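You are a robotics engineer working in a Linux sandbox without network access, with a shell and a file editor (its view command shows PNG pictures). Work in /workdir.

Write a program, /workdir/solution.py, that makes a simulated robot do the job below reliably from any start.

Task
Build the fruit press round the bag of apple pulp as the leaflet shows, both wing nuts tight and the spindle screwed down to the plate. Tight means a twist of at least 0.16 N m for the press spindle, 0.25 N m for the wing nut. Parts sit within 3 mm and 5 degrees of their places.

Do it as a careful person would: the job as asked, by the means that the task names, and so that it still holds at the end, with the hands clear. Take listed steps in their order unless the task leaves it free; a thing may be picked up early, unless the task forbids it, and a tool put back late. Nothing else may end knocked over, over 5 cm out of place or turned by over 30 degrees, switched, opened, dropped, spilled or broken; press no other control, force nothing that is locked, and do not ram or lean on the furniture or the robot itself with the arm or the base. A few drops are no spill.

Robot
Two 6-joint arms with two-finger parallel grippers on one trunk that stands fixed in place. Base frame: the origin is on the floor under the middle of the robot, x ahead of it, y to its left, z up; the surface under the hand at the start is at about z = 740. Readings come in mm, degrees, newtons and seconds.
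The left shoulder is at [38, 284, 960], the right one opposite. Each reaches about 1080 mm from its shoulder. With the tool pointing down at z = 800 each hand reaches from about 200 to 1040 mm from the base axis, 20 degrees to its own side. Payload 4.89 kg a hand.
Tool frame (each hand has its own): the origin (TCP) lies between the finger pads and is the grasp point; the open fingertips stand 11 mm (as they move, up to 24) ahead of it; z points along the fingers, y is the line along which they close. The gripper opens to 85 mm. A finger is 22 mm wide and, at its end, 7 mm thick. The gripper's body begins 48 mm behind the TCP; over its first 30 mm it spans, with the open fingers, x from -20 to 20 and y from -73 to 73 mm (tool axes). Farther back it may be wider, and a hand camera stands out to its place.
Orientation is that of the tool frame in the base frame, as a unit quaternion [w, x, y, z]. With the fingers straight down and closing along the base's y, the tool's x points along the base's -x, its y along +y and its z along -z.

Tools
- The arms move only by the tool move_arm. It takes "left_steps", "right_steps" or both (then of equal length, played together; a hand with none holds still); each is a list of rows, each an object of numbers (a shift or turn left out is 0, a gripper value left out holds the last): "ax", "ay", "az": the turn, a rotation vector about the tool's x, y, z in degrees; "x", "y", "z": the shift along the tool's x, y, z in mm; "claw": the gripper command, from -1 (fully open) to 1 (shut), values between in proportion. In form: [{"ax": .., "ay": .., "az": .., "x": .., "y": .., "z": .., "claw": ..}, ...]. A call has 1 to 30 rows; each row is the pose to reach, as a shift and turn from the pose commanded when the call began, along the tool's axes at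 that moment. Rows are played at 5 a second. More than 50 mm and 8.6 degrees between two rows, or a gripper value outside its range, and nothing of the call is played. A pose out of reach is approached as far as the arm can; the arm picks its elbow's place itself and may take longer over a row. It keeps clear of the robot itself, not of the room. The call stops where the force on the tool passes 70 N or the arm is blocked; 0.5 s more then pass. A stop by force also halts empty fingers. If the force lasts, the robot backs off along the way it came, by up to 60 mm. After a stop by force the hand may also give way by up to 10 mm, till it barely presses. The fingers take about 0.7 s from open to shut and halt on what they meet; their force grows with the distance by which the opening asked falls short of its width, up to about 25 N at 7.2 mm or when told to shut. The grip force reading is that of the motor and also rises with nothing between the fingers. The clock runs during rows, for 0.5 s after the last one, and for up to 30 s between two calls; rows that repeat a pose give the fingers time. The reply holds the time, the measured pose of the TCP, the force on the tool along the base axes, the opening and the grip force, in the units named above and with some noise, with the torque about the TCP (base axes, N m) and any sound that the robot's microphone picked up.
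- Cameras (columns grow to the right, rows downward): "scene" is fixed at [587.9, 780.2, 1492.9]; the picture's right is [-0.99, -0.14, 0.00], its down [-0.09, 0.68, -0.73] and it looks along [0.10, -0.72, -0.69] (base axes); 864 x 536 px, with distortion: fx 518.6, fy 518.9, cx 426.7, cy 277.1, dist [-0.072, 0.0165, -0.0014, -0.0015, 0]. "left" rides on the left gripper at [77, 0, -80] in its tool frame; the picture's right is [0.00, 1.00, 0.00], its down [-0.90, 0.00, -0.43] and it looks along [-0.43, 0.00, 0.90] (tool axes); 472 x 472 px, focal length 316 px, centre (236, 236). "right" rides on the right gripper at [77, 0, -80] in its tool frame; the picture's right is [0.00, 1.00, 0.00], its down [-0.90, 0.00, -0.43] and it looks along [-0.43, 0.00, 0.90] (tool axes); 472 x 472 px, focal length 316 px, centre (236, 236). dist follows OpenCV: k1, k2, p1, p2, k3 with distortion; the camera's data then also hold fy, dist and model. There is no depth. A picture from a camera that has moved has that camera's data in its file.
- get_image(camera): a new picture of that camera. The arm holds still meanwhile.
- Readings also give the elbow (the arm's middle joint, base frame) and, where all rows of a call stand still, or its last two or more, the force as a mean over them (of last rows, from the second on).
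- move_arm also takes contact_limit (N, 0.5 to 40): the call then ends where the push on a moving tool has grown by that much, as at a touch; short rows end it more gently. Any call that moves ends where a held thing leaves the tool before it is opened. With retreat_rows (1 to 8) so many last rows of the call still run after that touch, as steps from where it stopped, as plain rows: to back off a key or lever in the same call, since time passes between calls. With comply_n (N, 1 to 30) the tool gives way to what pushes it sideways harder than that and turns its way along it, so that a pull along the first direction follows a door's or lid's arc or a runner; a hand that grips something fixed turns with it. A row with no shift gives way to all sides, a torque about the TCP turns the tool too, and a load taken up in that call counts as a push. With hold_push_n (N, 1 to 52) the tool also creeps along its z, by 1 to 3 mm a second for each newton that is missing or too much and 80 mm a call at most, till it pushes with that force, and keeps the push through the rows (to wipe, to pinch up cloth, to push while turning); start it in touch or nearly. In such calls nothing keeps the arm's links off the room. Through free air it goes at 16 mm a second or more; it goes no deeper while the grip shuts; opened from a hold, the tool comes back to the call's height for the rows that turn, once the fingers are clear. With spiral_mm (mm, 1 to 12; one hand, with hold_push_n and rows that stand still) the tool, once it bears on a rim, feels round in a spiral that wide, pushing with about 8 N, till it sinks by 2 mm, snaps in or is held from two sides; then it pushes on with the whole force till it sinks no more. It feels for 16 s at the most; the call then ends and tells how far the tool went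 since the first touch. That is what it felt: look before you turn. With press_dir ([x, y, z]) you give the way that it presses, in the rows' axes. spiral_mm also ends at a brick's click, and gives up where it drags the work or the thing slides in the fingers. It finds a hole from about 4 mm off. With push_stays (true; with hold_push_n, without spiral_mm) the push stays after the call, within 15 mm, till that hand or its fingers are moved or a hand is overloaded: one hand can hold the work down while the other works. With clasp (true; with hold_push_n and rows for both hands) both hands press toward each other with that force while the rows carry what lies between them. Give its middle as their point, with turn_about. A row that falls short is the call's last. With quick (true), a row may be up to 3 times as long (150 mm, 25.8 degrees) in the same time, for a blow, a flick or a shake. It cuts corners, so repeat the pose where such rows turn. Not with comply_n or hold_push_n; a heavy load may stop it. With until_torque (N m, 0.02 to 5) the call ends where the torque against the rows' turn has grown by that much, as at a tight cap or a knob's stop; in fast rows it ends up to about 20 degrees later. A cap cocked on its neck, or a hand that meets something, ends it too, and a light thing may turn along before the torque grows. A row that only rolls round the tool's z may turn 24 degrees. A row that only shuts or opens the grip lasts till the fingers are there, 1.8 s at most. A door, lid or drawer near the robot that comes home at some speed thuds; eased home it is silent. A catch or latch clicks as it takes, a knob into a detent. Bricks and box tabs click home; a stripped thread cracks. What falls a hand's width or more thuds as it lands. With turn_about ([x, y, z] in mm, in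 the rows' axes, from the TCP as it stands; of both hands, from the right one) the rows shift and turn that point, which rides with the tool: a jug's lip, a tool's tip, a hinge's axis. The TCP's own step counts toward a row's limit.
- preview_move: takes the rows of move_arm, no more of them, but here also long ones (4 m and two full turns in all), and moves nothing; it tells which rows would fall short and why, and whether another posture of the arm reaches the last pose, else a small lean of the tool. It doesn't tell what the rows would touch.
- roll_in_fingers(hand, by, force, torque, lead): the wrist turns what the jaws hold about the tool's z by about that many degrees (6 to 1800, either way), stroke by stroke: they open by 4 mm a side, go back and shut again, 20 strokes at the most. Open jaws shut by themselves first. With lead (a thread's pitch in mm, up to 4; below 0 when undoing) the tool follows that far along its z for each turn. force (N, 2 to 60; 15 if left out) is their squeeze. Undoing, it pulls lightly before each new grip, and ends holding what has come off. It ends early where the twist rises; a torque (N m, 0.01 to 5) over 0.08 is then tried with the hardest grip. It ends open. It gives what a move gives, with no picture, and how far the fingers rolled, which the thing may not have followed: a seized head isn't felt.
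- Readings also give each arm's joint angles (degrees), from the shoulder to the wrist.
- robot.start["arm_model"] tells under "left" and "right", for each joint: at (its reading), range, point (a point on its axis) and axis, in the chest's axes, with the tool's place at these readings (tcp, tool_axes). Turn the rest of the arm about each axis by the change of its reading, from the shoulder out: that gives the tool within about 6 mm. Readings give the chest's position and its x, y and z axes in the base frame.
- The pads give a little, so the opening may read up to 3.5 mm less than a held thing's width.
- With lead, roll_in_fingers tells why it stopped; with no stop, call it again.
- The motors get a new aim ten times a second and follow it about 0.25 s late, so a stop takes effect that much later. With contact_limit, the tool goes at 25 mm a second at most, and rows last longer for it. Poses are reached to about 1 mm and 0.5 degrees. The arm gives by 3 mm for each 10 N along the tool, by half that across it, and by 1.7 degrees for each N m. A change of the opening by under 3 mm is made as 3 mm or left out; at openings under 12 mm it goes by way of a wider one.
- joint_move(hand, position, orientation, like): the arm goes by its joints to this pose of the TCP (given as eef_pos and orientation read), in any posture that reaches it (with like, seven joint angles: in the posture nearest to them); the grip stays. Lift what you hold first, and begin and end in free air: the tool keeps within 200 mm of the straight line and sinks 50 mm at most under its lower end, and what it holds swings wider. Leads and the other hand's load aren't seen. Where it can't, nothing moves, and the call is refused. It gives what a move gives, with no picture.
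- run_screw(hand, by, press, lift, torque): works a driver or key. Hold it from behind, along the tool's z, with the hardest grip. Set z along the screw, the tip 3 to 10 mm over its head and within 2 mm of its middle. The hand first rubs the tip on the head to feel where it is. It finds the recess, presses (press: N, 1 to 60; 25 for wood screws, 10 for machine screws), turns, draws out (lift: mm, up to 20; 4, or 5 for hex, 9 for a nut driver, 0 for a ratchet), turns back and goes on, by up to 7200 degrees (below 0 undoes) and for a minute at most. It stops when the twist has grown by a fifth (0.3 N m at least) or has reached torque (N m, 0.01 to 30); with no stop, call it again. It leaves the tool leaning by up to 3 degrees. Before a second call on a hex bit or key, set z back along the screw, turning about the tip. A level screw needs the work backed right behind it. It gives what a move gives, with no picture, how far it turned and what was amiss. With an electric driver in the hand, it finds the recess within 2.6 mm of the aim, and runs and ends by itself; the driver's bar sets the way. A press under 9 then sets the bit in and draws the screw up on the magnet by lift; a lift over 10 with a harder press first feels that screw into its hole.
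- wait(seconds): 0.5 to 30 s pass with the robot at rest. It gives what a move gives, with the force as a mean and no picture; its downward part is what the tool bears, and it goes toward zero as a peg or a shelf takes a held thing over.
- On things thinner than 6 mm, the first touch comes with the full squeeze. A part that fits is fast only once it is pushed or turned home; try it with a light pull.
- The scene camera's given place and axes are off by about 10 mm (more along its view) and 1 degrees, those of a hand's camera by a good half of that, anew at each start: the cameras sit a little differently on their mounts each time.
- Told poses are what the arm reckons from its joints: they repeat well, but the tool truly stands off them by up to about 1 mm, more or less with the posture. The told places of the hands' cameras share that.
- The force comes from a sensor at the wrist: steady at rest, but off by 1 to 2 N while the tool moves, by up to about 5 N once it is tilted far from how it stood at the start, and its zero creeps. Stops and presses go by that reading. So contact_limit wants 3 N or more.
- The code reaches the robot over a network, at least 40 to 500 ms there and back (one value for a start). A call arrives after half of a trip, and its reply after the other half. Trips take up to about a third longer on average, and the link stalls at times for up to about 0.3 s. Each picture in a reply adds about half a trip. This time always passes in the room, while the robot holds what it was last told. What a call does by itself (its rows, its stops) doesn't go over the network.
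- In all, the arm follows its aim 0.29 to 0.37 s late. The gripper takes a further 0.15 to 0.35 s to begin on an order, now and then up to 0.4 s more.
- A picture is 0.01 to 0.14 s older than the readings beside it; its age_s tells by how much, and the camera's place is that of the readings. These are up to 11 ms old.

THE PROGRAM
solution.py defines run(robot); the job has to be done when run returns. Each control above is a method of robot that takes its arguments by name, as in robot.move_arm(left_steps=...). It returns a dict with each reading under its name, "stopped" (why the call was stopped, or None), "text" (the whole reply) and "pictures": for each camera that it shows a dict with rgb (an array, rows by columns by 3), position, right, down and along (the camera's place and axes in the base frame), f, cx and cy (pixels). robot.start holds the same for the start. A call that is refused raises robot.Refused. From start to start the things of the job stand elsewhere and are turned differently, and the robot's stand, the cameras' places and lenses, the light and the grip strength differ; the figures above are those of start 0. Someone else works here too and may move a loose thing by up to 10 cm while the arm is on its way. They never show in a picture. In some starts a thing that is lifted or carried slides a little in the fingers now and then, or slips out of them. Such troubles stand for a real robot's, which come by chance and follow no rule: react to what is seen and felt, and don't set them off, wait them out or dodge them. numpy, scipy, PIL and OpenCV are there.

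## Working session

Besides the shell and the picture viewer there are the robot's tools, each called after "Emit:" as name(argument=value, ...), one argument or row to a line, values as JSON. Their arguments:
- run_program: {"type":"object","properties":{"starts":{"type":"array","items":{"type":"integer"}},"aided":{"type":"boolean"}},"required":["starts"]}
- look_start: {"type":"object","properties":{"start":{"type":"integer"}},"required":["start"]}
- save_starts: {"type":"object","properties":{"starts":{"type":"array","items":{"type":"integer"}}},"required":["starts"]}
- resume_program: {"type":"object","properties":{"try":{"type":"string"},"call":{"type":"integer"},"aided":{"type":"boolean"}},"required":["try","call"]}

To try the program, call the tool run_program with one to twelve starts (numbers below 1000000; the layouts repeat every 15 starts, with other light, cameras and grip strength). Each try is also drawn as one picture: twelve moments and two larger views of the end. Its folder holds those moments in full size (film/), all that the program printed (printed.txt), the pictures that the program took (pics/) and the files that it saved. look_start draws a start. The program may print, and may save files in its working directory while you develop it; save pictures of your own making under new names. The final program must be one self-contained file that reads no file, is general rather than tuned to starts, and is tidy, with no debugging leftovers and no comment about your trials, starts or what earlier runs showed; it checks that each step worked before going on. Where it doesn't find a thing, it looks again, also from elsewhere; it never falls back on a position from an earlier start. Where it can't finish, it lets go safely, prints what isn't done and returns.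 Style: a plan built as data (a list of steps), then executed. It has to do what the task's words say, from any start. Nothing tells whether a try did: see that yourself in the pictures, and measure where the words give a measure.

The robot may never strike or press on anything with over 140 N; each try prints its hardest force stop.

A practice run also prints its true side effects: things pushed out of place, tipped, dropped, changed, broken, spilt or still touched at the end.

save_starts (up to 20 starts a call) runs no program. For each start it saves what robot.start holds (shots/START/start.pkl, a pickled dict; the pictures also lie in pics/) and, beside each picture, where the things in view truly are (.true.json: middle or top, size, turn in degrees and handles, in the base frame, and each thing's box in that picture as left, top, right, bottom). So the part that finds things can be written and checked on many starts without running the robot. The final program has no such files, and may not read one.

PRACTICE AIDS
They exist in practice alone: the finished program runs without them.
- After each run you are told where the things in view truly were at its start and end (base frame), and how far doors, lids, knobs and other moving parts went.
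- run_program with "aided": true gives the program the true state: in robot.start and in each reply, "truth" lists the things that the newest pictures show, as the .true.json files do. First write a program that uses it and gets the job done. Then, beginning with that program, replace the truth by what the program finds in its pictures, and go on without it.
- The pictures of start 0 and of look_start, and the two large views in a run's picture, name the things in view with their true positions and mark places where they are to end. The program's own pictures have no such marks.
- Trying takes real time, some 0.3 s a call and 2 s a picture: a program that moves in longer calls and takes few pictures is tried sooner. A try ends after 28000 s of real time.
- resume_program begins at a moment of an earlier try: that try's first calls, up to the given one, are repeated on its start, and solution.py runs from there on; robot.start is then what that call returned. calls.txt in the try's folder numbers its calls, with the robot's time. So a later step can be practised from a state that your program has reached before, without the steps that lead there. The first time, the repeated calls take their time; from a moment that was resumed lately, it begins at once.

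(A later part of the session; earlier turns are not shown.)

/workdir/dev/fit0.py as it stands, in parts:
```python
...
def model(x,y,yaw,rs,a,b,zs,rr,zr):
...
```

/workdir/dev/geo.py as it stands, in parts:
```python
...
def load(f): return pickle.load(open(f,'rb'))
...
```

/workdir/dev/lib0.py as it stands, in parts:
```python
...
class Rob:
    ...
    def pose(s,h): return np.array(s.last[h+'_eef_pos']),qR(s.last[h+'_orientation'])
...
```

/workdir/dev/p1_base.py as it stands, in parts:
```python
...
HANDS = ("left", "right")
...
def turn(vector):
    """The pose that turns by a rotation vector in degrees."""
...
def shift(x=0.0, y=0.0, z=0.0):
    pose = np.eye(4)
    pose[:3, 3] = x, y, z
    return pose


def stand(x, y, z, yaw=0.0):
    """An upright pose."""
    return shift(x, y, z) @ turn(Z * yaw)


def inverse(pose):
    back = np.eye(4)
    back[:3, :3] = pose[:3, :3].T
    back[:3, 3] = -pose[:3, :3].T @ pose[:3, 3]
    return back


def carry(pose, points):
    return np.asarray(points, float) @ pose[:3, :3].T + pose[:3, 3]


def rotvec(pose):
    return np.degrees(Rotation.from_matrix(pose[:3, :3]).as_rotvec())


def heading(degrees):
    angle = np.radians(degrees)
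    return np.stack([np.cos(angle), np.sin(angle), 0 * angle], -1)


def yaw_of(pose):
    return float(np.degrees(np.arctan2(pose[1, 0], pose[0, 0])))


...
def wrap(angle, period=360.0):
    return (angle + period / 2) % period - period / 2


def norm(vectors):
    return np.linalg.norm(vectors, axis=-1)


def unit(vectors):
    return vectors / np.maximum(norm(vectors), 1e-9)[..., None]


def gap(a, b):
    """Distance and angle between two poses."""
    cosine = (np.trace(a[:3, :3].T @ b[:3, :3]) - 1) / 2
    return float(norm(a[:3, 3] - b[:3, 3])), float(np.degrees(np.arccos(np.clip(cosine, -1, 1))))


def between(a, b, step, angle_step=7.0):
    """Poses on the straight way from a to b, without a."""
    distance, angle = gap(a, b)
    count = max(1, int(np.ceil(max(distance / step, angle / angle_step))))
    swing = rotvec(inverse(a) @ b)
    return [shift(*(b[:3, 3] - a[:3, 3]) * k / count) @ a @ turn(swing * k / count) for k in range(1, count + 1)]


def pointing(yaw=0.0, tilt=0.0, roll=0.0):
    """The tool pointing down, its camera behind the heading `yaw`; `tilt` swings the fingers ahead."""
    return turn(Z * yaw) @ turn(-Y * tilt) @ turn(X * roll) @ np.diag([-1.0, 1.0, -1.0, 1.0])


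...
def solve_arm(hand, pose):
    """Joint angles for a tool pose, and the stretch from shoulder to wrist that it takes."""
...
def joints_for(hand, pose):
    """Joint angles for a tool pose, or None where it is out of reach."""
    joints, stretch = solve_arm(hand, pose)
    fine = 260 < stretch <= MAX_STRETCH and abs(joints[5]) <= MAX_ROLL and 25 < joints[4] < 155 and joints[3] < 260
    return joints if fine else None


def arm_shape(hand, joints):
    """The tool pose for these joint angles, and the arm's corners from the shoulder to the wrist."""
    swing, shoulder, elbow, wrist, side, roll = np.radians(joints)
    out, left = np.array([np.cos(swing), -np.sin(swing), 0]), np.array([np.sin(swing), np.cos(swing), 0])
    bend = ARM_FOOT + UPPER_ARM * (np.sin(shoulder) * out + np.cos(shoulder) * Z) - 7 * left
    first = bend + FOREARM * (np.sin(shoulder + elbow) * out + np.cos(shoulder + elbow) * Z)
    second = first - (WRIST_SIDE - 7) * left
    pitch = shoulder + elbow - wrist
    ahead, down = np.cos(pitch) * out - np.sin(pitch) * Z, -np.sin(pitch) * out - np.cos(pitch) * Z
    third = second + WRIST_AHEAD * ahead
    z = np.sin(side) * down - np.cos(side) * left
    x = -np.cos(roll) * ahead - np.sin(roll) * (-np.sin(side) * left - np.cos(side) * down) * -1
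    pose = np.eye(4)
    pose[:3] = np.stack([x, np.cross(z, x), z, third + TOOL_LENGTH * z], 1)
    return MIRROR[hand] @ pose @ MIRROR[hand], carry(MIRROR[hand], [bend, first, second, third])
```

```bash
cd /workdir; sed -i 's/    x = -np.cos(roll) \* ahead - np.sin(roll) \* (-np.sin(side) \* left - np.cos(side) \* down) \* -1/    x = -np.cos(roll) * ahead - np.sin(roll) * (np.sin(side) * left + np.cos(side) * down)/' dev/p1_base.py
cat > dev/x_arm.py <<'E'
import pickle
LOG=open('log.txt','w')
def log(*a):
    print(*[np.round(x,2).tolist() if isinstance(x,np.ndarray) else x for x in a],file=LOG); LOG.flush()
class XArm:
    def __init__(s,robot,h):
        s.r=robot; s.h=h; s.take(robot.start); s.cmd=s.now.copy()
    def take(s,r):
        s.reply=r; h=s.h; q=r[h+'_orientation']; s.now=shift(*r[h+'_eef_pos']); s.now[:3,:3]=Rotation.from_quat([*q[1:],q[0]]).as_matrix()
        s.F=np.array(r.get(h+'_mean force',r[h+'_force'])); s.M=np.array(r[h+'_wrist_torque']); s.w=r[h+'_opening']; s.stopped=r.get('stopped')
        for l in r['text'].split('\n'):
            if not l.startswith(('left_','right_','t:','chest','left joints','right joints')) and 'force on the tool changed' not in l: log('   TEXT',l)
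    def play(s,poses,claw=None,**k):
        while poses:
            n=min(30,len(poses))
            for i in range(n):
                if gap(s.cmd,poses[i])[1]>175: n=i; break
            rows=[]
            for T in poses[:n]:
                D=inverse(s.cmd)@T; row=dict(zip(['x','y','z','ax','ay','az'],[round(float(v),3) for v in np.r_[D[:3,3],rotvec(D)]]))
                if claw is not None: row['claw']=float(np.clip(1-2*claw/85,-1,1))
                rows.append(row)
            s.take(s.r.move_arm(**{s.h+'_steps':rows},**k))
            if s.stopped or 'hold_push_n' in k: s.cmd=s.now.copy(); return
            s.cmd=poses[n-1]; poses=poses[n:]
    def line(s,T,step=25,**k): s.play(between(s.cmd,T,step),**k)
    def up(s,dz,step=25,**k): s.line(shift(z=dz)@s.cmd,step,**k)
    def glide(s,T,**k):
        a,b=solve_arm(s.h,s.cmd)[0],joints_for(s.h,T); assert b is not None,solve_arm(s.h,T)
        P=[arm_shape(s.h,a+(b-a)*u)[0] for u in np.linspace(0,1,200)]; out=[]; last=s.cmd
        for i,p in enumerate(P[:-1]):
            d,an=gap(last,P[i+1])
            if d>45 or an>8.2: out.append(p); last=p
        s.play(out+[T,T],**k)
    def grip(s,w): s.play([s.cmd],claw=w)
    def wait(s): s.take(s.r.wait(seconds=0.5))
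    def err(s,T): return np.r_[s.now[:3,3]-T[:3,3],rotvec(s.now@inverse(T))]
    def settle(s,T,n=2):
        for i in range(n):
            s.wait(); e=s.err(T)
            if i==0: e0=e
            if norm(e[:3])<.25 and norm(e[3:])<.2: break
            s.play([s.cmd@inverse(s.now)@T]*2)
        log('   settle',e0,s.err(T))
    def st(s,tag): log(tag,'t',s.reply['t'],s.now[:3,3],'F',s.F,'M',s.M,'w',s.w,'STOP' if s.stopped else '')
    def shot(s,name):
        r=s.r.get_image(camera=s.h); d=dict(r['pictures'][s.h]); d['reply']={k:v for k,v in s.reply.items() if k!='pictures'}; d['truth']=r.get('truth'); pickle.dump(d,open(name+'.pkl','wb')); return r.get('truth')
def truth(robot,name,near=None):
    T=[t for t in robot.get_image(camera='scene')['truth'] if name in t['name']]
    if near is not None: T=sorted(T,key=lambda t:norm(np.array(t['centre'][:2])-near[:2]))[:1]
    for t in T: log('   TRUTH',{k:v for k,v in t.items() if k not in('box','size')})
    return T
E
cat > dev/e6.py <<'E'
def run(robot):
    L,R=XArm(robot,'left'),XArm(robot,'right'); pan=stand(783.4,-7.7,740,-177.9)
    # bag
    G=shift(807,-190,797)@pointing(6)
    R.glide(shift(z=120)@G); R.line(G,10); R.grip(0); R.st('bag gripped'); R.shot('bag_g'); R.up(190); R.wait(); R.st('bag lifted'); R.shot('bag_l')
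    P=shift(783.4,-7.7,842)@pointing(2.1)
    R.glide(shift(z=160)@P); R.line(shift(z=25)@P,contact_limit=4); R.st('bag above');R.line(shift(z=-3)@P,3,contact_limit=4); R.st('bag down'); R.grip(75); R.up(160); R.glide(shift(600,-400,1050)@pointing()); truth(robot,'bag')
    S=[(751,185,-105),(709,173,84),(694,128,7),(647,142,-74),(635,237,90),(641,382,175),(831,481,10),(915,207,39)]
    for k,(x,y,a) in enumerate(S):
        G=shift(x,y,832+24-22)@pointing(wrap(a,180))
        L.glide(shift(z=60)@G,claw=26); L.settle(shift(z=60)@G,1); L.line(G,15); L.grip(0); L.st('stave gripped')
        if k<2: L.shot(f'st_g{k}')
        L.up(130); 
        t=-177.9+22.5+45*k; c=np.array([783.4,-7.7,0])+53*heading(t); yaw=wrap(t+90,180)
        P=shift(c[0],c[1],790+92+2)@pointing(yaw)
        if joints_for('left',shift(z=100)@P) is None: log('reach',solve_arm('left',shift(z=100)@P))
        L.glide(shift(z=105 if k<6 else 90)@P) if joints_for('left',shift(z=105)@P) is not None else L.glide(shift(-20,5,105)@P)
        L.line(shift(z=19)@P,15,contact_limit=5); L.settle(shift(z=19)@P)
        if k<2: L.shot(f'st_i{k}')
        L.up(-21,3,contact_limit=4); L.st('stave down')
        if L.now[2,3]>P[2,3]+3:
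            L.play([L.cmd]*3,hold_push_n=8,spiral_mm=3); L.st('spiral')
        L.grip(20); L.up(40); truth(robot,'stave',c)
        L.up(40)
    L.shot('staves')
E
cat dev/p1_base.py dev/x_arm.py dev/e6.py > solution.py
```

```text
(no output)
```

Emit:
run_program(
  starts=[0],
  aided=true,
)

```text
start 0: the program crashed; ended at 114 s after 61 calls; force stops 0; side effects: fp stave is still touched; picture: runs/009_start0/film.png
truly, at the start (base frame, mm): press pan middle [783.0, 2.0, 834.0], turned -178.0 degrees; stave middle [831.0, 481.0, 786.0], turned 10.0 degrees; stave middle [647.0, 142.0, 786.0], turned -74.0 degrees; stave middle [641.0, 382.0, 786.0], turned 175.0 degrees; stave middle [751.0, 185.0, 786.0], turned -105.0 degrees; stave middle [635.0, 237.0, 786.0], turned 90.0 degrees; stave middle [709.0, 173.0, 786.0], turned 84.0 degrees; stave middle [694.0, 128.0, 786.0], turned 7.0 degrees; stave middle [915.0, 207.0, 786.0], turned 39.0 degrees; muslin pulp bag middle [807.0, -190.0, 778.0], turned 6.0 degrees; steel hoop middle [879.0, 360.0, 748.0], turned -180.0 degrees; pressing plate middle [1007.0, -170.0, 762.0], turned -87.0 degrees; cross beam middle [673.0, -303.0, 751.0], turned 106.0 degrees; wing nut middle [920.0, -219.0, 750.0], turned -73.0 degrees; wing nut middle [942.0, -5.0, 750.0], turned 121.0 degrees; press spindle middle [921.0, -323.0, 794.0], turned -105.0 degrees
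truly, at the end (base frame, mm): press pan middle [783.0, 2.0, 834.0], turned -178.0 degrees; stave middle [831.0, 481.0, 786.0], turned 10.0 degrees; stave middle [647.0, 142.0, 786.0], turned -74.0 degrees; stave middle [641.0, 382.0, 786.0], turned 175.0 degrees; stave middle [735.0, -30.0, 836.0], turned 115.0 degrees; stave middle [635.0, 237.0, 786.0], turned 90.0 degrees; stave middle [765.0, -58.0, 836.0], turned -21.0 degrees; stave middle [790.0, -52.0, 928.0], turned 25.0 degrees; stave middle [915.0, 207.0, 786.0], turned 39.0 degrees; muslin pulp bag middle [783.0, -7.0, 823.0], turned 3.0 degrees; steel hoop middle [879.0, 360.0, 748.0], turned -180.0 degrees; pressing plate middle [1007.0, -170.0, 762.0], turned -87.0 degrees; cross beam middle [673.0, -303.0, 751.0], turned 106.0 degrees; wing nut middle [920.0, -219.0, 750.0], turned -73.0 degrees; wing nut middle [942.0, -5.0, 750.0], turned 121.0 degrees; press spindle middle [921.0, -323.0, 794.0], turned -105.0 degrees
Traceback (most recent call last):
  File "solution.py", line 224, in run
    L.line(shift(z=19)@P,15,contact_limit=5); L.settle(shift(z=19)@P)
                                              ~~~~~~~~^^^^^^^^^^^^^^^
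  File "solution.py", line 197, in settle
    s.play([s.cmd@inverse(s.now)@T]*2)
    ~~~~~~^^^^^^^^^^^^^^^^^^^^^^^^^^^^
  File "solution.py", line 177, in play
    s.take(s.r.move_arm(**{s.h+'_steps':rows},**k))
           ~~~~~~~~~~~~^^^^^^^^^^^^^^^^^^^^^^^^^^^
Refused: row 1 steps farther than a row can; nothing moved
```

```bash
cd /workdir; cut -c1-230 runs/009*/log.txt
```

```text
bag gripped t 8.0 [807.1, -189.8, 797.5] F [-0.19, -0.48, 0.7] M [0.03, 0.01, 0.03] w 57.2 
bag lifted t 12.2 [806.8, -189.6, 987.0] F [-0.13, 0.11, -1.27] M [-0.01, -0.04, 0.02] w 57.2 
bag above t 21.0 [783.5, -7.2, 867.0] F [-0.3, 0.7, -2.3] M [-0.07, -0.03, 0.02] w 57.2 
bag down t 24.1 [783.3, -7.0, 842.3] F [0.0, 0.5, -1.5] M [-0.07, 0.0, 0.03] w 57.2 STOP
   TRUTH {'name': 'muslin pulp bag', 'centre': [783.0, -7.0, 823.0], 'yaw': 3.0, 'tilt': 0, 'foot_top_z': [790.0, 856.0]}
   settle [-0.2, 0.2, -0.1, -0.05, 0.25, 0.05] [-0.3, 0.2, -0.1, -0.04, -0.32, 0.05]
stave gripped t 41.0 [751.3, 184.9, 834.3] F [-0.02, -0.07, 0.05] M [0.01, 0.0, 0.02] w 10.0 
   settle [0.19, -0.24, -0.2, -0.16, -0.03, -0.1] [-0.71, 0.56, 0.8, 0.48, 0.1, 0.4]
stave down t 60.6 [734.9, -29.5, 884.4] F [-0.3, -0.6, 3.1] M [-0.08, -0.01, 0.0] w 10.0 
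   TRUTH {'name': 'stave', 'centre': [735.0, -30.0, 836.0], 'yaw': 115.0, 'tilt': 0, 'foot_top_z': [790.0, 882.0]}
   settle [0.0, -0.2, 0.1, 0.16, -0.01, 0.09] [0.0, -0.2, 0.1, 0.16, -0.01, 0.09]
stave gripped t 74.8 [708.9, 172.5, 834.0] F [0.09, 0.34, 0.18] M [-0.06, -0.02, 0.02] w 10.0 
   settle [-0.13, -0.02, 0.1, -0.23, 0.04, 0.25] [-0.23, -0.02, 0.0, -0.17, -0.32, -0.22]
stave down t 93.6 [764.3, -57.0, 884.0] F [-0.2, 0.2, 0.5] M [-0.06, 0.08, 0.01] w 10.0 STOP
   TRUTH {'name': 'stave', 'centre': [765.0, -58.0, 836.0], 'yaw': -21.0, 'tilt': 0, 'foot_top_z': [790.0, 882.0]}
   settle [0.5, -0.6, 0.0, 0.1, 0.24, -0.12] [0.0, 0.4, -0.1, 0.14, -0.34, 0.45]
stave gripped t 106.7 [694.2, 127.2, 834.1] F [-0.11, 0.29, 0.06] M [-0.02, -0.05, 0.01] w 10.0 
reach (array([23.83878056, 71.03833281,  0.        , 71.03833281, 90.        ,
       48.43878056]), np.float64(818.6240095474978))
```

```bash
cd /workdir
cat > dev/p2_edges.py <<'E'


# ---------------------------------------------------------------- pictures and edge fitting

CAMERA_MOUNT = shift(77, 0, -80) @ turn(-Y * 25.5) @ turn(Z * 90)


def sample(image, uv):
    """Bilinear values of an image at pixel positions (the first pixel's middle is 0.5, 0.5)."""
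    uv = np.clip(np.nan_to_num(np.asarray(uv, np.float32)), -50, 4000) - 0.5
    flat = uv.reshape(-1, 2)
    rows = -(-len(flat) // 512)
    grid = np.zeros((max(rows, 1) * 512, 2), np.float32)
    grid[:len(flat)] = flat
    values = cv2.remap(image, grid.reshape(-1, 512, 2), None, cv2.INTER_LINEAR, borderMode=cv2.BORDER_REPLICATE)
    return values.reshape(-1, *image.shape[2:])[:len(flat)].reshape(*uv.shape[:-1], *image.shape[2:])


class Picture:
    """One hand camera picture with the camera's pose."""

    def __init__(self, rgb, pose, focal, centre):
        self.rgb = np.asarray(rgb, np.float32)
        self.grey = self.rgb.mean(2)
        self.pose, self.focal, self.centre = pose, focal, np.asarray(centre, float)
        self.clear = np.ones(self.grey.shape, np.float32)

    @property
    def eye(self):
        return self.pose[:3, 3]

    def project(self, points):
        local = (np.asarray(points, float) - self.eye) @ self.pose[:3, :3]
        return self.centre + self.focal * local[..., :2] / np.maximum(local[..., 2:], 1e-3)

    def rays(self, uv):
        flat = (np.asarray(uv, float) - self.centre) / self.focal
        return unit(np.concatenate([flat, np.ones_like(flat[..., :1])], -1) @ self.pose[:3, :3].T)

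    def on_level(self, uv, height):
        rays = self.rays(uv)
        return self.eye + rays * (height - self.eye[2]) / np.minimum(rays[..., 2:], -1e-3)

    def shows(self, uv):
        """Which pixel positions lie in the picture and off the gripper."""
        inside = ((uv > 3) & (uv < np.array(self.grey.shape[::-1]) - 3)).all(-1)
        return inside & (sample(self.clear, uv) > 0.5)


ANY, BRIGHT, DARK, WARM, RIDGE = range(5)


class Edges:
    """Sample points on a model's edges: place, direction, the way out, and what the inner side looks like."""

    def __init__(self):
        self.points, self.along, self.out = np.zeros((3, 0, 3))
        self.kind = np.zeros(0, int)

    def add(self, points, along, out, kind, keep=True):
        points = np.atleast_2d(points)
        keep = np.broadcast_to(keep, len(points))
        self.points = np.vstack([self.points, points[keep]])
        self.along = np.vstack([self.along, np.broadcast_to(along, points.shape)[keep]])
        self.out = np.vstack([self.out, np.broadcast_to(out, points.shape)[keep]])
        self.kind = np.r_[self.kind, np.broadcast_to(kind, len(points))[keep]]

    def line(self, a, b, count, out, kind):
        self.add(np.linspace(a, b, count), unit(np.subtract(b, a, dtype=float)), out, kind)

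    def ring(self, centre, radius, count, kind, keep=None):
        """A level circle; `keep` picks points from their places and outward directions."""
        out = heading(np.arange(count) * 360.0 / count)
        points = np.asarray(centre, float) + radius * out
        self.add(points, np.cross(Z, out), out, kind, True if keep is None else keep(points, out))


def match_edges(picture, edges, pose, reach):
    """For each model point the nearest fitting picture edge: its pixel, the normal, and whether one was found."""
    points = carry(pose, edges.points)
    uv = picture.project(points)
    along = unit(picture.project(points + 0.1 * edges.along @ pose[:3, :3].T) - uv)
    normal = np.stack([-along[:, 1], along[:, 0]], 1)
    outward = ((picture.project(points + 0.1 * edges.out @ pose[:3, :3].T) - uv) * normal).sum(1)
    normal *= np.where(outward < 0, -1, 1)[:, None]
    steps = np.arange(-reach - 3.5, reach + 3.51, 0.25)
    across = uv[:, None] + normal[:, None] * steps[:, None]
    profile = np.mean([sample(picture.rgb, across + along[:, None] * k) for k in (-1, 0, 1)], 0)
    slope = ndimage.gaussian_filter1d(profile, 3, axis=1, order=1) * 4
    crest = ndimage.gaussian_filter1d(profile[..., :2].mean(2), 4, axis=1, order=2) * -16
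    answers = [norm(slope) / np.sqrt(3), -slope.mean(2), slope.mean(2), slope[..., 1] - slope[..., 0], crest]
    answer = np.choose(edges.kind[:, None], answers)
    peak = np.zeros(answer.shape, bool)
    peak[:, 1:-1] = (answer[:, 1:-1] >= answer[:, :-2]) & (answer[:, 1:-1] > answer[:, 2:]) & (answer[:, 1:-1] > 2.5)
    merit = np.where(peak & (abs(steps) <= reach), np.sqrt(abs(answer)) * np.exp(-0.5 * (steps / reach) ** 2), 0)
    best, row = np.clip(merit.argmax(1), 1, len(steps) - 2), np.arange(len(uv))
    before, at, after = answer[row, best - 1], answer[row, best], answer[row, best + 1]
    offset = steps[best] + 0.25 * np.clip(0.5 * (before - after) / np.minimum(before - 2 * at + after, -1e-6), -1, 1)
    shown = picture.shows(uv) & picture.shows(uv + 2 * normal) & picture.shows(uv - 2 * normal)
    return uv + normal * offset[:, None], normal, shown & (merit.max(1) > 0), shown


LEVEL = (5.0, 5.0, 0.0, 0.0, 0.0, 10.0)
LEVEL_ROUND = (5.0, 5.0, 0.0, 0.0, 0.0, 0.0)


def nudge(pose, change):
    return pose @ shift(*change[:3]) @ turn(change[3:])


def fit_edges(pictures, model, pose, freedom=LEVEL, reaches=(4, 3, 2, 1.5)):
    """Move a model till its edges lie on the pictures' edges.

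    `model` gives the edges for an eye in the model's frame; `freedom` is how far each of the six
    coordinates may be expected to be off. Returns the pose and the share of the edges that was found.
    """
    freedom = np.array(freedom, float)
    free = np.flatnonzero(freedom)
    change = np.zeros(6)
    share = 0.0
    for reach in reaches:
        here = nudge(pose, change)
        found, shown = [], 0
        for picture in pictures:
            edges = model(carry(inverse(here), picture.eye))
            if len(edges.points):
                uv, normal, hit, seen = match_edges(picture, edges, here, reach)
                found.append((picture, edges.points[hit], uv[hit], normal[hit]))
                shown += seen.sum()
        if sum(len(entry[1]) for entry in found) < 8:
            return here, 0.0

        def misses(values):
            moved = nudge(pose, values)
            return np.concatenate([((p.project(carry(moved, points)) - uv) * normal).sum(1) for p, points, uv, normal in found])

        for _ in range(4):
            miss = misses(change)
            slopes = np.stack([(misses(change + 0.01 * np.eye(6)[k]) - miss) / 0.01 for k in free], 1)
            weight = 1 / (1 + (miss / (0.25 * reach)) ** 2)
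            stiffness = slopes.T @ (slopes * weight[:, None]) + np.diag(1 / freedom[free] ** 2)
            change[free] -= np.linalg.solve(stiffness, slopes.T @ (miss * weight) + change[free] / freedom[free] ** 2)
        share = float((abs(misses(change)) < 0.8).sum() / max(shown, 1))
    return nudge(pose, change), share


def pad_edges(_eye):
    """The edges of the two open finger pads in the tool frame."""
    edges = Edges()
    for side in (-1, 1):
        face = side * 42.6
        edges.line([-11, face, -24.2], [-11, face, 4], 24, -side * Y, DARK)
        edges.line([-5, face, 11], [7, face, 11], 8, Z, DARK)
        edges.line([11, face + side * 1.37, -24.2], [11, face + side * 1.37, 6], 20, side * Y, DARK)
        edges.line([11, face + side * 6.52, -24.2], [11, face + side * 6.52, -8], 12, -side * Y, DARK)
        edges.line([-11, face + side * 0.4, -26.24], [-11, face + side * 1.2, -26.24], 2, -Z, DARK)
    return edges


def find_mount(shots):
    """The camera's true pose on the tool, from where the open pads stand in its pictures."""
    picture = Picture(np.median([shot["rgb"] for shot in shots], 0), CAMERA_MOUNT, shots[0]["f"], (shots[0]["cx"], shots[0]["cy"]))
    span = 36
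    grey = np.pad(cv2.GaussianBlur(np.minimum(picture.grey, 110), (0, 0), 1.2), 2 * span, mode="edge")
    edges = pad_edges(None)
    guesses = []
    for depth, roll in itertools.product(range(-16, 17, 2), (-1.2, 0, 1.2)):
        picture.pose = nudge(CAMERA_MOUNT, [0, 0, depth, 0, 0, roll])
        uv = picture.project(edges.points)
        out = unit(picture.project(edges.points + 0.1 * edges.out) - uv)
        score = 0
        for sign in (1, -1):
            for u, v in np.round(uv + 2.5 * sign * out + span).astype(int):
                score = score + sign * grey[v:v + 2 * span + 1, u:u + 2 * span + 1]
        down, right = np.array(np.unravel_index(score.argmax(), score.shape)) - span
        guesses.append((score.max(), [-0.32 * right, -0.32 * down, depth, 0, 0, roll]))
    picture.pose = nudge(CAMERA_MOUNT, max(guesses)[1])
    tool, share = fit_edges([picture], pad_edges, np.eye(4), (8, 8, 8, 3, 3, 3), (5, 4, 3, 2, 1.5, 1.2))
    return inverse(tool) @ picture.pose, share


SOCKET_RADIUS, SOCKET_TOP, PAN_FLOOR, PAN_RADIUS = 53.0, 65.1, 50.0, 85.3


def socket_pose(pan, number):
    """Where a stave's foot stands in this socket: x along its width, y across it."""
    return pan @ turn(Z * (22.5 + 45 * number)) @ shift(SOCKET_RADIUS, 0, PAN_FLOOR) @ turn(Z * 90)


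def pan_edges(eye):
    edges = Edges()
    for number in range(8):
        mouth = socket_pose(np.eye(4), number) @ shift(z=SOCKET_TOP - PAN_FLOOR)
        for side in (-1, 1):
            edges.line(*carry(mouth, [[-12.5, side * 6.5, 0], [12.5, side * 6.5, 0]]), 6, mouth[:3, 1], RIDGE)
            edges.line(*carry(mouth, [[side * 16.6, -2.3, 0], [side * 16.6, 2.3, 0]]), 2, mouth[:3, 0], RIDGE)
    edges.ring([0, 0, 61.5], PAN_RADIUS, 72, WARM,
               lambda points, out: (((points - eye) * out).sum(1) > 0) & (abs(out[:, 1]) > 0.24) & (out[:, 1] > -0.97))
    return edges
E
cat > dev/x_vis.py <<'E'
def told(d):
    T=np.eye(4); R=np.stack([d['right'],d['down'],d['along']],1); U,_,V=np.linalg.svd(R); T[:3,:3]=U@V; T[:3,3]=d['position']; return T
def pic(d,mount): return Picture(d['rgb'],told(d)@inverse(CAMERA_MOUNT)@mount,d['f'],(d['cx'],d['cy']))
def e6(mount):
    D=inverse(CAMERA_MOUNT)@mount; return np.r_[D[:3,3],rotvec(D)]
E
cd dev; time python3 - <<'E'
exec(open('p1_base.py').read()+open('p2_edges.py').read()+open('x_vis.py').read())
import pickle,glob
np.set_printoptions(precision=2,suppress=True,linewidth=150)
print(CAMERA_MOUNT)
for h in HANDS:
    D=[pickle.load(open(f,'rb')) for f in sorted(glob.glob(f'../runs/007_start0/cal_{h}*.pkl'))]
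    m,s=find_mount(D); print(e6(m),s)
    for d in D:
        T,s=fit_edges([pic(d,m)],pan_edges,stand(785,-6,740,-176),(5,5,3,0,0,10)); print(T[:3,3],yaw_of(T),s)
for s in range(15):
    d=pickle.load(open(f'../shots/{s}/start.pkl','rb'))
    print([(e6(m),round(s,2)) for m,s in [find_mount([d['pictures'][h]]) for h in HANDS]])
E
```

```text
[[  0.    -0.9   -0.43  77.  ]
 [  1.     0.     0.     0.  ]
 [  0.    -0.43   0.9  -80.  ]
 [  0.     0.     0.     1.  ]]
[ 3.08  6.18 -3.27 -0.29  0.29  0.22] 1.0
[783.86  -7.04 739.75] -177.95578077601027 1.0
[783.44  -7.25 740.01] -177.90461370479267 0.9945945945945946
[783.93  -7.68 740.61] -177.96745447737723 0.9882352941176471
[783.71  -7.98 740.03] -177.95266081998432 0.9712643678160919
[783.54  -7.61 739.8 ] -177.9098170626168 0.9945945945945946
[ 4.69  3.5  -0.45 -0.27  0.31  0.32] 1.0
[782.96  -7.54 740.06] -177.84310461076882 1.0
[783.13  -7.73 740.36] -177.88040744870258 0.9945945945945946
[782.86  -8.26 740.57] -177.88919471089116 0.9761904761904762
[782.94  -8.08 740.23] -177.8597657155651 1.0
[783.17  -8.05 740.44] -177.87596241842706 1.0
[(array([ 3.06,  6.  , -3.17, -0.4 ,  0.3 ,  0.21]), 0.98), (array([ 4.72,  3.28, -0.32, -0.39,  0.3 ,  0.36]), 0.96)]
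[(array([ 0.38,  4.07, -6.33,  0.16,  0.19,  0.41]), 0.94), (array([-5.21, -1.68,  5.42,  0.45, -0.19, -0.39]), 1.0)]
[(array([ 1.96,  1.92,  2.04, -0.36, -0.33,  0.22]), 0.95), (array([ -2.89,  -1.2 , -13.46,   0.06,   1.08,   0.08]), 1.0)]
[(array([-4.17, -0.24,  3.47, -0.17, -0.37,  0.2 ]), 0.95), (array([ 3.91,  3.56, -5.14,  0.38, -0.01, -0.46]), 1.0)]
[(array([ 1.17,  0.86, -2.93, -0.07,  0.27,  0.1 ]), 0.99), (array([  0.94,   5.97, -10.15,   0.44,   0.39,   0.16]), 0.95)]
[(array([-0.28,  0.66,  4.98, -0.78,  0.01, -0.35]), 1.0), (array([ 0.38, -1.27,  5.03, -0.09,  0.3 , -0.34]), 1.0)]
[(array([-0.25, -4.45, -6.88, -0.13,  0.62, -0.3 ]), 0.98), (array([ 2.96,  0.15,  1.89, -0.1 , -0.29, -0.41]), 0.98)]
[(array([ -2.61,  -0.23, -12.55,   0.24,   0.4 ,   0.61]), 0.98), (array([ 1.2 ,  1.78,  8.43, -0.71, -0.18, -0.14]), 0.94)]
[(array([-0.75,  4.54, -9.82, -0.21,  0.35, -0.06]), 0.96), (array([ 5.88, -0.64,  5.14,  0.24,  0.19, -0.05]), 0.99)]
[(array([ 4.74,  2.51,  9.82,  0.32, -0.18, -0.04]), 0.95), (array([ 3.17, -2.58,  3.07,  0.33, -0.07, -0.46]), 1.0)]
[(array([ 1.98, -2.3 ,  4.64, -0.42,  0.04,  0.59]), 0.96), (array([-3.18, -1.95, -7.87,  0.32,  0.54, -0.69]), 1.0)]
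[(array([ 1.94, -1.44, -1.3 ,  0.58,  0.01,  0.03]), 1.0), (array([ 3.61,  5.8 ,  1.92,  0.39, -0.25, -0.25]), 1.0)]
[(array([ 6.84,  3.67,  0.63, -0.12, -0.21,  0.03]), 0.97), (array([-5.49,  0.71,  0.58,  0.83, -0.09,  0.39]), 0.95)]
[(array([-7.12,  1.63,  2.5 , -0.01, -0.31, -0.33]), 1.0), (array([ 1.4 ,  4.1 , -3.47, -0.26,  0.12, -0.35]), 0.96)]
[(array([ -0.06,   3.6 , -13.37,  -0.96,  -0.2 ,  -0.21]), 0.99), (array([ 0.04, -3.22,  4.89, -0.09, -0.43,  0.12]), 0.98)]
real	0m3.607s
user	0m3.594s
sys	0m0.101s
```

```bash
cd /workdir; sed -i 's/if norm(e\[:3\])<.25 and norm(e\[3:\])<.2: break/if norm(e[:2])<.5 and norm(e[3:])<.5: break/' dev/x_arm.py; cat > dev/e7.py <<'E'
import os
def look_pan(A,m,guess,yaw):
    A.glide(shift(guess[0,3],guess[1,3],985)@pointing(yaw)); A.wait(); d=A.r.get_image(camera=A.h)['pictures'][A.h]
    T,s=fit_edges([pic(d,m)],pan_edges,guess,(5,5,3,0,0,10),(6,4,3,2,1.5)); log('pan',T[:3,3],yaw_of(T),s); return T
def run(robot):
    L,R=XArm(robot,'left'),XArm(robot,'right'); pan=stand(783.4,-7.7,740,-177.9)
    m={h:find_mount([robot.start['pictures'][h]])[0] for h in HANDS}
    G=shift(783.4,-7.7,810)@pointing(-65.4)
    R.glide(shift(z=170)@G,claw=66); R.line(shift(z=20)@G,contact_limit=5); R.line(G,5,contact_limit=5); R.play([R.cmd]*3,claw=85); R.st('spread')
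    R.line(shift(-55,-10,0)@G,4); R.st('dragged'); R.wait(); R.st('dragged'); R.play([R.cmd]*3,claw=66); R.st('released'); R.up(170); R.grip(85)
    pan=look_pan(R,m['right'],shift(-55,-10,0)@pan,-60); c=pan[:3,3]
    G=shift(807,-190,797)@pointing(6)
    R.glide(shift(z=190)@G); R.line(G,20); R.grip(0); R.up(190)
    P=shift(c[0],c[1],842)@pointing(yaw_of(pan)+180)
    R.glide(shift(z=160)@P); R.line(shift(z=15)@P,contact_limit=4);R.line(shift(z=-3)@P,3,contact_limit=4); R.st('bag down'); R.grip(75); R.up(160)
    def plate():
        G=shift(1007,-170,786)@pointing(10,25)
        R.glide(shift(-50,0,120)@G,claw=50); R.line(shift(z=30)@G); R.line(G,10); R.grip(0); R.st('plate'); R.shot('plate_g'); R.up(30); R.line(shift(-90,0,200)@G); R.wait(); R.st('plate up')
        P=shift(c[0],c[1],786+116)@pointing(50,25)
        R.glide(shift(z=110)@P); R.line(shift(z=10)@P,contact_limit=4); R.line(shift(z=-3)@P,3,contact_limit=4); R.st('plate down'); R.grip(40); R.up(100); truth(robot,'plate')
    if os.getcwd().endswith('start0'):
        R.glide(shift(600,-400,1050)@pointing())
        pan=look_pan(L,m['left'],pan,-60); c=pan[:3,3]
        S=[(751,185,-105),(709,173,84),(694,128,7),(647,142,-74),(635,237,90),(641,382,175),(831,481,10),(915,207,39)]
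        for k,(x,y,a) in enumerate(S):
            G=shift(x,y,832+24-22)@pointing(wrap(a,180))
            L.glide(shift(z=130)@G,claw=26); L.line(G,20); L.grip(0); L.up(130)
            s=socket_pose(pan,k); P=shift(*s[:3,3])@shift(z=94)@pointing(wrap(yaw_of(s),180))
            off=[(0,0),(0,0),(1,0),(0,1),(1.5,1.5),(2.5,0),(0,2.5),(0,0)][k]; P=P@shift(*off)
            L.glide(shift(z=105)@P); L.line(shift(z=19)@P,20); L.settle(shift(z=19)@P)
            L.up(-21,3,contact_limit=4); L.st(f'stave down {off}')
            if L.now[2,3]>P[2,3]+3:
                L.play([L.cmd]*3,hold_push_n=8,spiral_mm=4); L.st('spiral')
            L.grip(20); L.up(100)
        L.glide(shift(c[0],c[1],1000)@pointing(-60),claw=85); L.shot('staves'); truth(robot,'stave')
        G=shift(879,360,768)@pointing(0)@shift(0,53.5,0)
        L.glide(shift(z=200)@G,claw=40); L.line(G,20); L.grip(0); L.st('hoop'); L.shot('hoop_g'); L.up(200); L.wait(); L.st('hoop up'); L.shot('hoop_l')
        R.glide(shift(720,-130,900)@pointing(80,45)) if 0 else None
        P=shift(c[0],c[1],768+132)@pointing(0)@shift(0,53.5,0)
        L.glide(shift(z=80)@P); L.line(shift(z=16)@P,20); L.settle(shift(z=16)@P); L.shot('hoop_i'); L.up(-22,2,contact_limit=4); L.st('hoop down'); L.grip(30); L.up(80); truth(robot,'hoop')
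        L.glide(shift(c[0],c[1],1020)@pointing(-60),claw=85); L.shot('hoop_on'); L.glide(shift(600,400,1050)@pointing())
        plate(); R.shot('plate_on')
    else:
        plate()
        G=shift(673,-303,767)@pointing(-74)
        R.glide(shift(z=200)@G,claw=60); R.line(G,20); R.grip(0); R.st('beam'); R.shot('beam_g'); R.up(240); R.wait(); R.st('beam up'); R.shot('beam_l')
        P=shift(c[0],c[1],767+165)@pointing(yaw_of(pan)+180)
        R.glide(shift(z=70)@P); R.line(shift(z=28)@P,20); R.settle(shift(z=28)@P); R.shot('beam_i'); R.up(-32,3,contact_limit=4); R.st('beam down')
        if R.now[2,3]>P[2,3]+4: R.play([R.cmd]*3,hold_push_n=8,spiral_mm=4); R.st('spiral')
        R.grip(55); R.up(70); truth(robot,'beam'); R.grip(85); R.shot('beam_on')
        G=shift(920,-219,767)@pointing(-73)
        R.glide(shift(-30,0,200)@G,claw=36); R.line(shift(z=50)@G); R.line(G,15); R.grip(0); R.st('nut'); R.shot('nut_g'); R.up(50); R.line(shift(-30,0,230)@G); R.shot('nut_l')
        s=carry(pan,[100.5,0,0]); P=shift(s[0],s[1],767+189)@pointing(120)
        R.glide(shift(z=40)@P); R.line(shift(z=4)@P,20); R.settle(shift(z=4)@P); R.shot('nut_i'); R.up(-14,2,contact_limit=4); R.st('nut down'); truth(robot,'nut',s)
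E
cat dev/p1_base.py dev/p2_edges.py dev/x_vis.py dev/x_arm.py dev/e7.py > solution.py
```

```text
(no output)
```

Emit:
run_program(
  starts=[0,15],
  aided=true,
)

```text
start 0: the program crashed; ended at 331 s after 116 calls; force stops 0; side effects: none; picture: runs/010_start0/film.png
truly, at the start (base frame, mm): press pan middle [783.0, 2.0, 834.0], turned -178.0 degrees; stave middle [831.0, 481.0, 786.0], turned 10.0 degrees; stave middle [647.0, 142.0, 786.0], turned -74.0 degrees; stave middle [641.0, 382.0, 786.0], turned 175.0 degrees; stave middle [751.0, 185.0, 786.0], turned -105.0 degrees; stave middle [635.0, 237.0, 786.0], turned 90.0 degrees; stave middle [709.0, 173.0, 786.0], turned 84.0 degrees; stave middle [694.0, 128.0, 786.0], turned 7.0 degrees; stave middle [915.0, 207.0, 786.0], turned 39.0 degrees; muslin pulp bag middle [807.0, -190.0, 778.0], turned 6.0 degrees; steel hoop middle [879.0, 360.0, 748.0], turned -180.0 degrees; pressing plate middle [1007.0, -170.0, 762.0], turned -87.0 degrees; cross beam middle [673.0, -303.0, 751.0], turned 106.0 degrees; wing nut middle [920.0, -219.0, 750.0], turned -73.0 degrees; wing nut middle [942.0, -5.0, 750.0], turned 121.0 degrees; press spindle middle [921.0, -323.0, 794.0], turned -105.0 degrees
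truly, at the end (base frame, mm): press pan middle [775.0, 8.0, 834.0], turned -172.0 degrees; stave middle [707.0, 168.0, 745.0], turned -66.0 degrees; stave middle [810.0, 11.0, 808.0], turned 158.0 degrees; stave middle [768.0, -11.0, 813.0], turned 121.0 degrees; stave middle [702.0, -88.0, 745.0], turned 4.0 degrees; stave middle [789.0, 49.0, 811.0], turned 159.0 degrees; stave middle [734.0, -141.0, 745.0], turned -16.0 degrees; stave middle [646.0, -84.0, 745.0], turned 38.0 degrees; stave middle [915.0, 207.0, 786.0], turned 39.0 degrees; muslin pulp bag middle [725.0, -19.0, 839.0], turned 8.0 degrees; steel hoop middle [879.0, 360.0, 748.0], turned -180.0 degrees; pressing plate middle [1007.0, -170.0, 762.0], turned -87.0 degrees; cross beam middle [673.0, -303.0, 751.0], turned 106.0 degrees; wing nut middle [920.0, -219.0, 750.0], turned -73.0 degrees; wing nut middle [942.0, -5.0, 750.0], turned 121.0 degrees; press spindle middle [921.0, -323.0, 794.0], turned -105.0 degrees
Traceback (most recent call last):
  File "solution.py", line 437, in run
    L.glide(shift(z=130)@G,claw=26); L.line(G,20); L.grip(0); L.up(130)
    ~~~~~~~^^^^^^^^^^^^^^^^^^^^^^^^
  File "solution.py", line 387, in glide
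    a,b=solve_arm(s.h,s.cmd)[0],joints_for(s.h,T); assert b is not None,solve_arm(s.h,T)
                                                          ^^^^^^^^^^^^^
AssertionError: (array([ 5.24161613, 64.68542772, 15.87732298, 80.5627507 , 90.        ,
       44.24161613]), np.float64(809.1831116030065))

start 15: the program ran to its end; ended at 165 s after 71 calls; force stops 0; side effects: fp nut is still touched; picture: runs/010_start15/film.png
truly, at the start (base frame, mm): press pan middle [783.0, 2.0, 834.0], turned -178.0 degrees; stave middle [831.0, 481.0, 786.0], turned 10.0 degrees; stave middle [647.0, 142.0, 786.0], turned -74.0 degrees; stave middle [641.0, 382.0, 786.0], turned 175.0 degrees; stave middle [751.0, 185.0, 786.0], turned -105.0 degrees; stave middle [635.0, 237.0, 786.0], turned 90.0 degrees; stave middle [709.0, 173.0, 786.0], turned 84.0 degrees; stave middle [694.0, 128.0, 786.0], turned 7.0 degrees; stave middle [915.0, 207.0, 786.0], turned 39.0 degrees; muslin pulp bag middle [807.0, -190.0, 778.0], turned 6.0 degrees; steel hoop middle [879.0, 360.0, 748.0], turned -180.0 degrees; pressing plate middle [1007.0, -170.0, 762.0], turned -87.0 degrees; cross beam middle [673.0, -303.0, 751.0], turned 106.0 degrees; wing nut middle [920.0, -219.0, 750.0], turned -73.0 degrees; wing nut middle [942.0, -5.0, 750.0], turned 121.0 degrees; press spindle middle [921.0, -323.0, 794.0], turned -105.0 degrees
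truly, at the end (base frame, mm): press pan middle [783.0, 3.0, 834.0], turned -178.0 degrees; stave middle [831.0, 481.0, 786.0], turned 10.0 degrees; stave middle [647.0, 142.0, 786.0], turned -74.0 degrees; stave middle [641.0, 382.0, 786.0], turned 175.0 degrees; stave middle [751.0, 185.0, 786.0], turned -105.0 degrees; stave middle [635.0, 237.0, 786.0], turned 90.0 degrees; stave middle [709.0, 173.0, 786.0], turned 84.0 degrees; stave middle [694.0, 128.0, 786.0], turned 7.0 degrees; stave middle [915.0, 207.0, 786.0], turned 39.0 degrees; muslin pulp bag middle [730.0, -19.0, 839.0], turned 7.0 degrees; steel hoop middle [879.0, 360.0, 748.0], turned -180.0 degrees; pressing plate middle [683.0, -124.0, 784.0], turned -62.0 degrees; cross beam middle [687.0, -138.0, 751.0], turned 102.0 degrees; wing nut middle [627.0, -23.0, 932.0], turned 120.0 degrees; wing nut middle [942.0, -5.0, 750.0], turned 121.0 degrees; press spindle middle [921.0, -323.0, 794.0], turned -105.0 degrees
```

```bash
cd /workdir; cut -c1-200 runs/010*/log.txt runs/011*/log.txt | grep -v settle
```

```text
spread t 13.8 [783.5, -7.2, 816.6] F [0.21, 0.44, 0.28] M [-0.07, 0.09, 0.0] w 85.2 
dragged t 17.6 [728.4, -17.8, 809.8] F [0.4, -0.3, -0.1] M [0.0, -0.07, 0.04] w 85.2 
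dragged t 18.9 [728.1, -18.0, 810.0] F [0.93, -0.53, 0.17] M [0.02, 0.02, 0.05] w 85.2 
released t 21.0 [727.6, -17.9, 812.5] F [-1.03, -0.24, 3.79] M [-0.12, 0.16, 0.01] w 67.2 
pan [729.14, -19.58, 739.57] -178.67517751558017 0.10810810810810811
bag down t 48.7 [729.0, -19.3, 858.5] F [0.2, 0.0, -1.9] M [0.01, 0.04, -0.01] w 57.2 STOP
pan [729.35, -19.6, 739.32] -178.9119006249953 0.08648648648648649
stave down (0, 0) t 80.8 [680.4, -40.8, 891.4] F [-0.3, -0.2, 0.5] M [0.05, -0.02, 0.01] w 10.0 STOP
   TEXT the left tool went since the first touch: [-9.7, -2.4, -1.7]
spiral t 91.9 [670.7, -43.4, 889.9] F [-0.23, -0.66, 7.41] M [-0.07, -0.09, 0.0] w 10.0 
stave down (0, 0) t 119.8 [709.6, -68.7, 880.5] F [-0.2, 0.3, 0.0] M [-0.04, -0.02, 0.01] w 10.0 
stave down (1, 0) t 142.2 [749.5, -68.9, 895.5] F [0.2, -0.1, 0.3] M [0.02, 0.01, 0.01] w 10.0 STOP
   TEXT the left tool went since the first touch: [-3.4, -1.6, -2.5]
spiral t 159.6 [746.1, -70.5, 893.0] F [-0.55, -0.03, 7.58] M [-0.22, -0.23, -0.05] w 10.0 
stave down (0, 1) t 186.3 [778.5, -39.5, 898.6] F [-0.3, 0.4, 0.6] M [-0.02, 0.02, 0.01] w 10.0 STOP
   TEXT the left tool went since the first touch: [-3.4, -2.6, -1.9]
spiral t 203.8 [775.1, -41.7, 896.7] F [0.25, 0.73, 7.67] M [-0.2, -0.11, 0.03] w 10.0 
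stave down (1.5, 1.5) t 227.9 [779.1, 3.4, 899.8] F [-0.1, -0.2, 0.1] M [0.02, 0.01, 0.02] w 10.0 STOP
   TEXT the left tool went since the first touch: [-3.4, 0.6, -8.2]
spiral t 245.4 [775.6, 3.6, 891.4] F [-1.9, 0.19, 7.32] M [-0.25, 0.0, -0.04] w 10.0 
stave down (2.5, 0) t 268.1 [746.3, 30.5, 900.1] F [0.0, 0.4, -0.1] M [-0.07, -0.03, 0.02] w 10.0 STOP
   TEXT the left tool went since the first touch: [0.5, 0.1, -0.8]
spiral t 285.5 [746.8, 30.3, 899.3] F [-0.14, 0.46, 7.56] M [0.06, 0.2, 0.0] w 10.0 
stave down (0, 2.5) t 309.5 [707.3, 31.5, 889.8] F [0.3, 0.3, 0.9] M [-0.07, 0.01, 0.01] w 10.0 STOP
   TEXT the left tool went since the first touch: [0.6, -0.2, -1.0]
spiral t 327.1 [708.0, 31.1, 888.6] F [-0.12, 1.17, 7.68] M [0.18, 0.16, -0.01] w 10.0 
spread t 14.2 [783.6, -7.6, 814.4] F [-0.44, -0.25, 0.23] M [0.07, -0.09, 0.0] w 85.3 
dragged t 18.3 [729.0, -18.0, 810.2] F [0.7, -0.8, 0.4] M [0.11, 0.09, 0.0] w 84.8 
dragged t 19.7 [729.0, -18.1, 809.9] F [0.65, -0.63, 0.54] M [0.06, 0.11, 0.01] w 84.8 
released t 21.7 [727.6, -17.4, 812.9] F [-1.31, -1.2, 5.1] M [0.02, 0.25, 0.05] w 66.8 
pan [727.57, -19.64, 740.15] -178.3815385469825 0.08648648648648649
bag down t 51.6 [728.0, -19.7, 858.8] F [-0.8, 0.0, -1.4] M [-0.02, -0.11, 0.01] w 57.1 STOP
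plate t 63.6 [1007.0, -170.0, 787.7] F [-0.5, 0.13, 0.72] M [-0.03, 0.03, -0.03] w 29.6 
plate up t 69.8 [915.9, -169.6, 987.0] F [-0.07, 0.01, -1.95] M [0.04, -0.03, 0.01] w 29.6 
plate down t 77.9 [727.0, -19.6, 952.6] F [-0.9, -0.8, 0.8] M [0.11, -0.05, 0.0] w 29.6 STOP
   TRUTH {'name': 'pressing plate', 'centre': [732.0, -15.0, 894.0], 'yaw': -66.0, 'tilt': 0, 'foot_top_z': [872.0, 915.0]}
beam t 92.2 [674.1, -303.1, 767.2] F [-0.19, -0.76, 0.67] M [0.17, -0.01, 0.04] w 35.9 
beam up t 97.3 [673.8, -303.0, 1006.9] F [-0.02, -0.57, -3.0] M [0.08, 0.0, 0.01] w 35.9 
beam down t 107.2 [727.6, -19.8, 946.6] F [-0.2, 0.0, -1.4] M [-0.02, -0.04, 0.02] w 35.9 STOP
   TEXT the right tool went since the first touch: [-2.2, 4.2, -0.3]
spiral t 124.8 [725.5, -15.4, 946.4] F [1.44, -0.72, 5.55] M [0.14, -0.05, -0.01] w 35.9 
   TRUTH {'name': 'cross beam', 'centre': [726.0, -16.0, 931.0], 'yaw': -180.0, 'tilt': 13, 'foot_top_z': [894.0, 968.0]}
nut t 141.1 [918.8, -219.2, 764.4] F [-0.71, -0.44, 2.47] M [0.11, 0.04, 0.02] w 17.2 
   TEXT heard: thud
nut down t 163.8 [627.3, -22.6, 946.3] F [-0.5, -0.9, 0.3] M [0.12, -0.08, 0.01] w 17.2 
   TRUTH {'name': 'wing nut', 'centre': [627.0, -23.0, 932.0], 'yaw': 120.0, 'tilt': 1, 'foot_top_z': [922.0, 943.0]}cut: 'runs/011*/log.txt': No such file or directory
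```

```bash
cd /workdir
python3 - <<'E'
s=open('dev/e7.py').read()
a=s.index("    G=shift(783.4,-7.7,810)"); b=s.index("    pan=look_pan(R")
s=s[:a]+"""    k=socket_pose(pan,0); G=shift(*k[:3,3])@shift(z=27)@pointing(wrap(yaw_of(k),180))
    R.glide(shift(z=170)@G,claw=22); R.line(shift(z=20)@G,contact_limit=5); R.line(G,5,contact_limit=5); R.st('down'); R.grip(0); R.st('pinched')
    R.line(shift(-55,-10,0)@G,4); R.st('dragged'); R.wait(); R.st('dragged'); R.grip(22); R.st('released'); R.up(170); R.grip(85)
"""+s[b:]
s=s.replace("log('pan',T[:3,3],yaw_of(T),s); return T","log('pan',T[:3,3],yaw_of(T),s); assert s>.3; return T").replace("(6,4,3,2,1.5)","(8,6,4,3,2,1.5)")
s=s.replace("L.glide(shift(z=130)@G,claw=26); L.line(G,20); L.grip(0); L.up(130)","L.glide(shift(-25,0,130)@G,claw=26); L.line(shift(z=40)@G); L.settle(shift(z=40)@G); L.line(G,20); L.grip(0); assert 9<L.w<11; L.up(30); L.line(shift(-25,0,130)@G)")
s=s.replace("R.line(shift(z=50)@G); R.line(G,15)","R.line(shift(z=50)@G); R.settle(shift(z=50)@G); R.line(G,15)")
open('dev/e7.py','w').write(s)
s=open('dev/x_arm.py').read()
s=s.replace("if norm(e[:2])<.5 and","if norm(e[:2])<.5 and abs(e[2])<1 and").replace("s.cmd=poses[n-1]; poses=poses[n:]","s.cmd=poses[n-1]; poses=poses[n:]")
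s=s.replace("        log('   settle',e0,s.err(T))","        log('   settle',e0,s.err(T)); s.cmd=T")
open('dev/x_arm.py','w').write(s)
E
cat dev/p1_base.py dev/p2_edges.py dev/x_vis.py dev/x_arm.py dev/e7.py > solution.py
```

```text
(no output)
```

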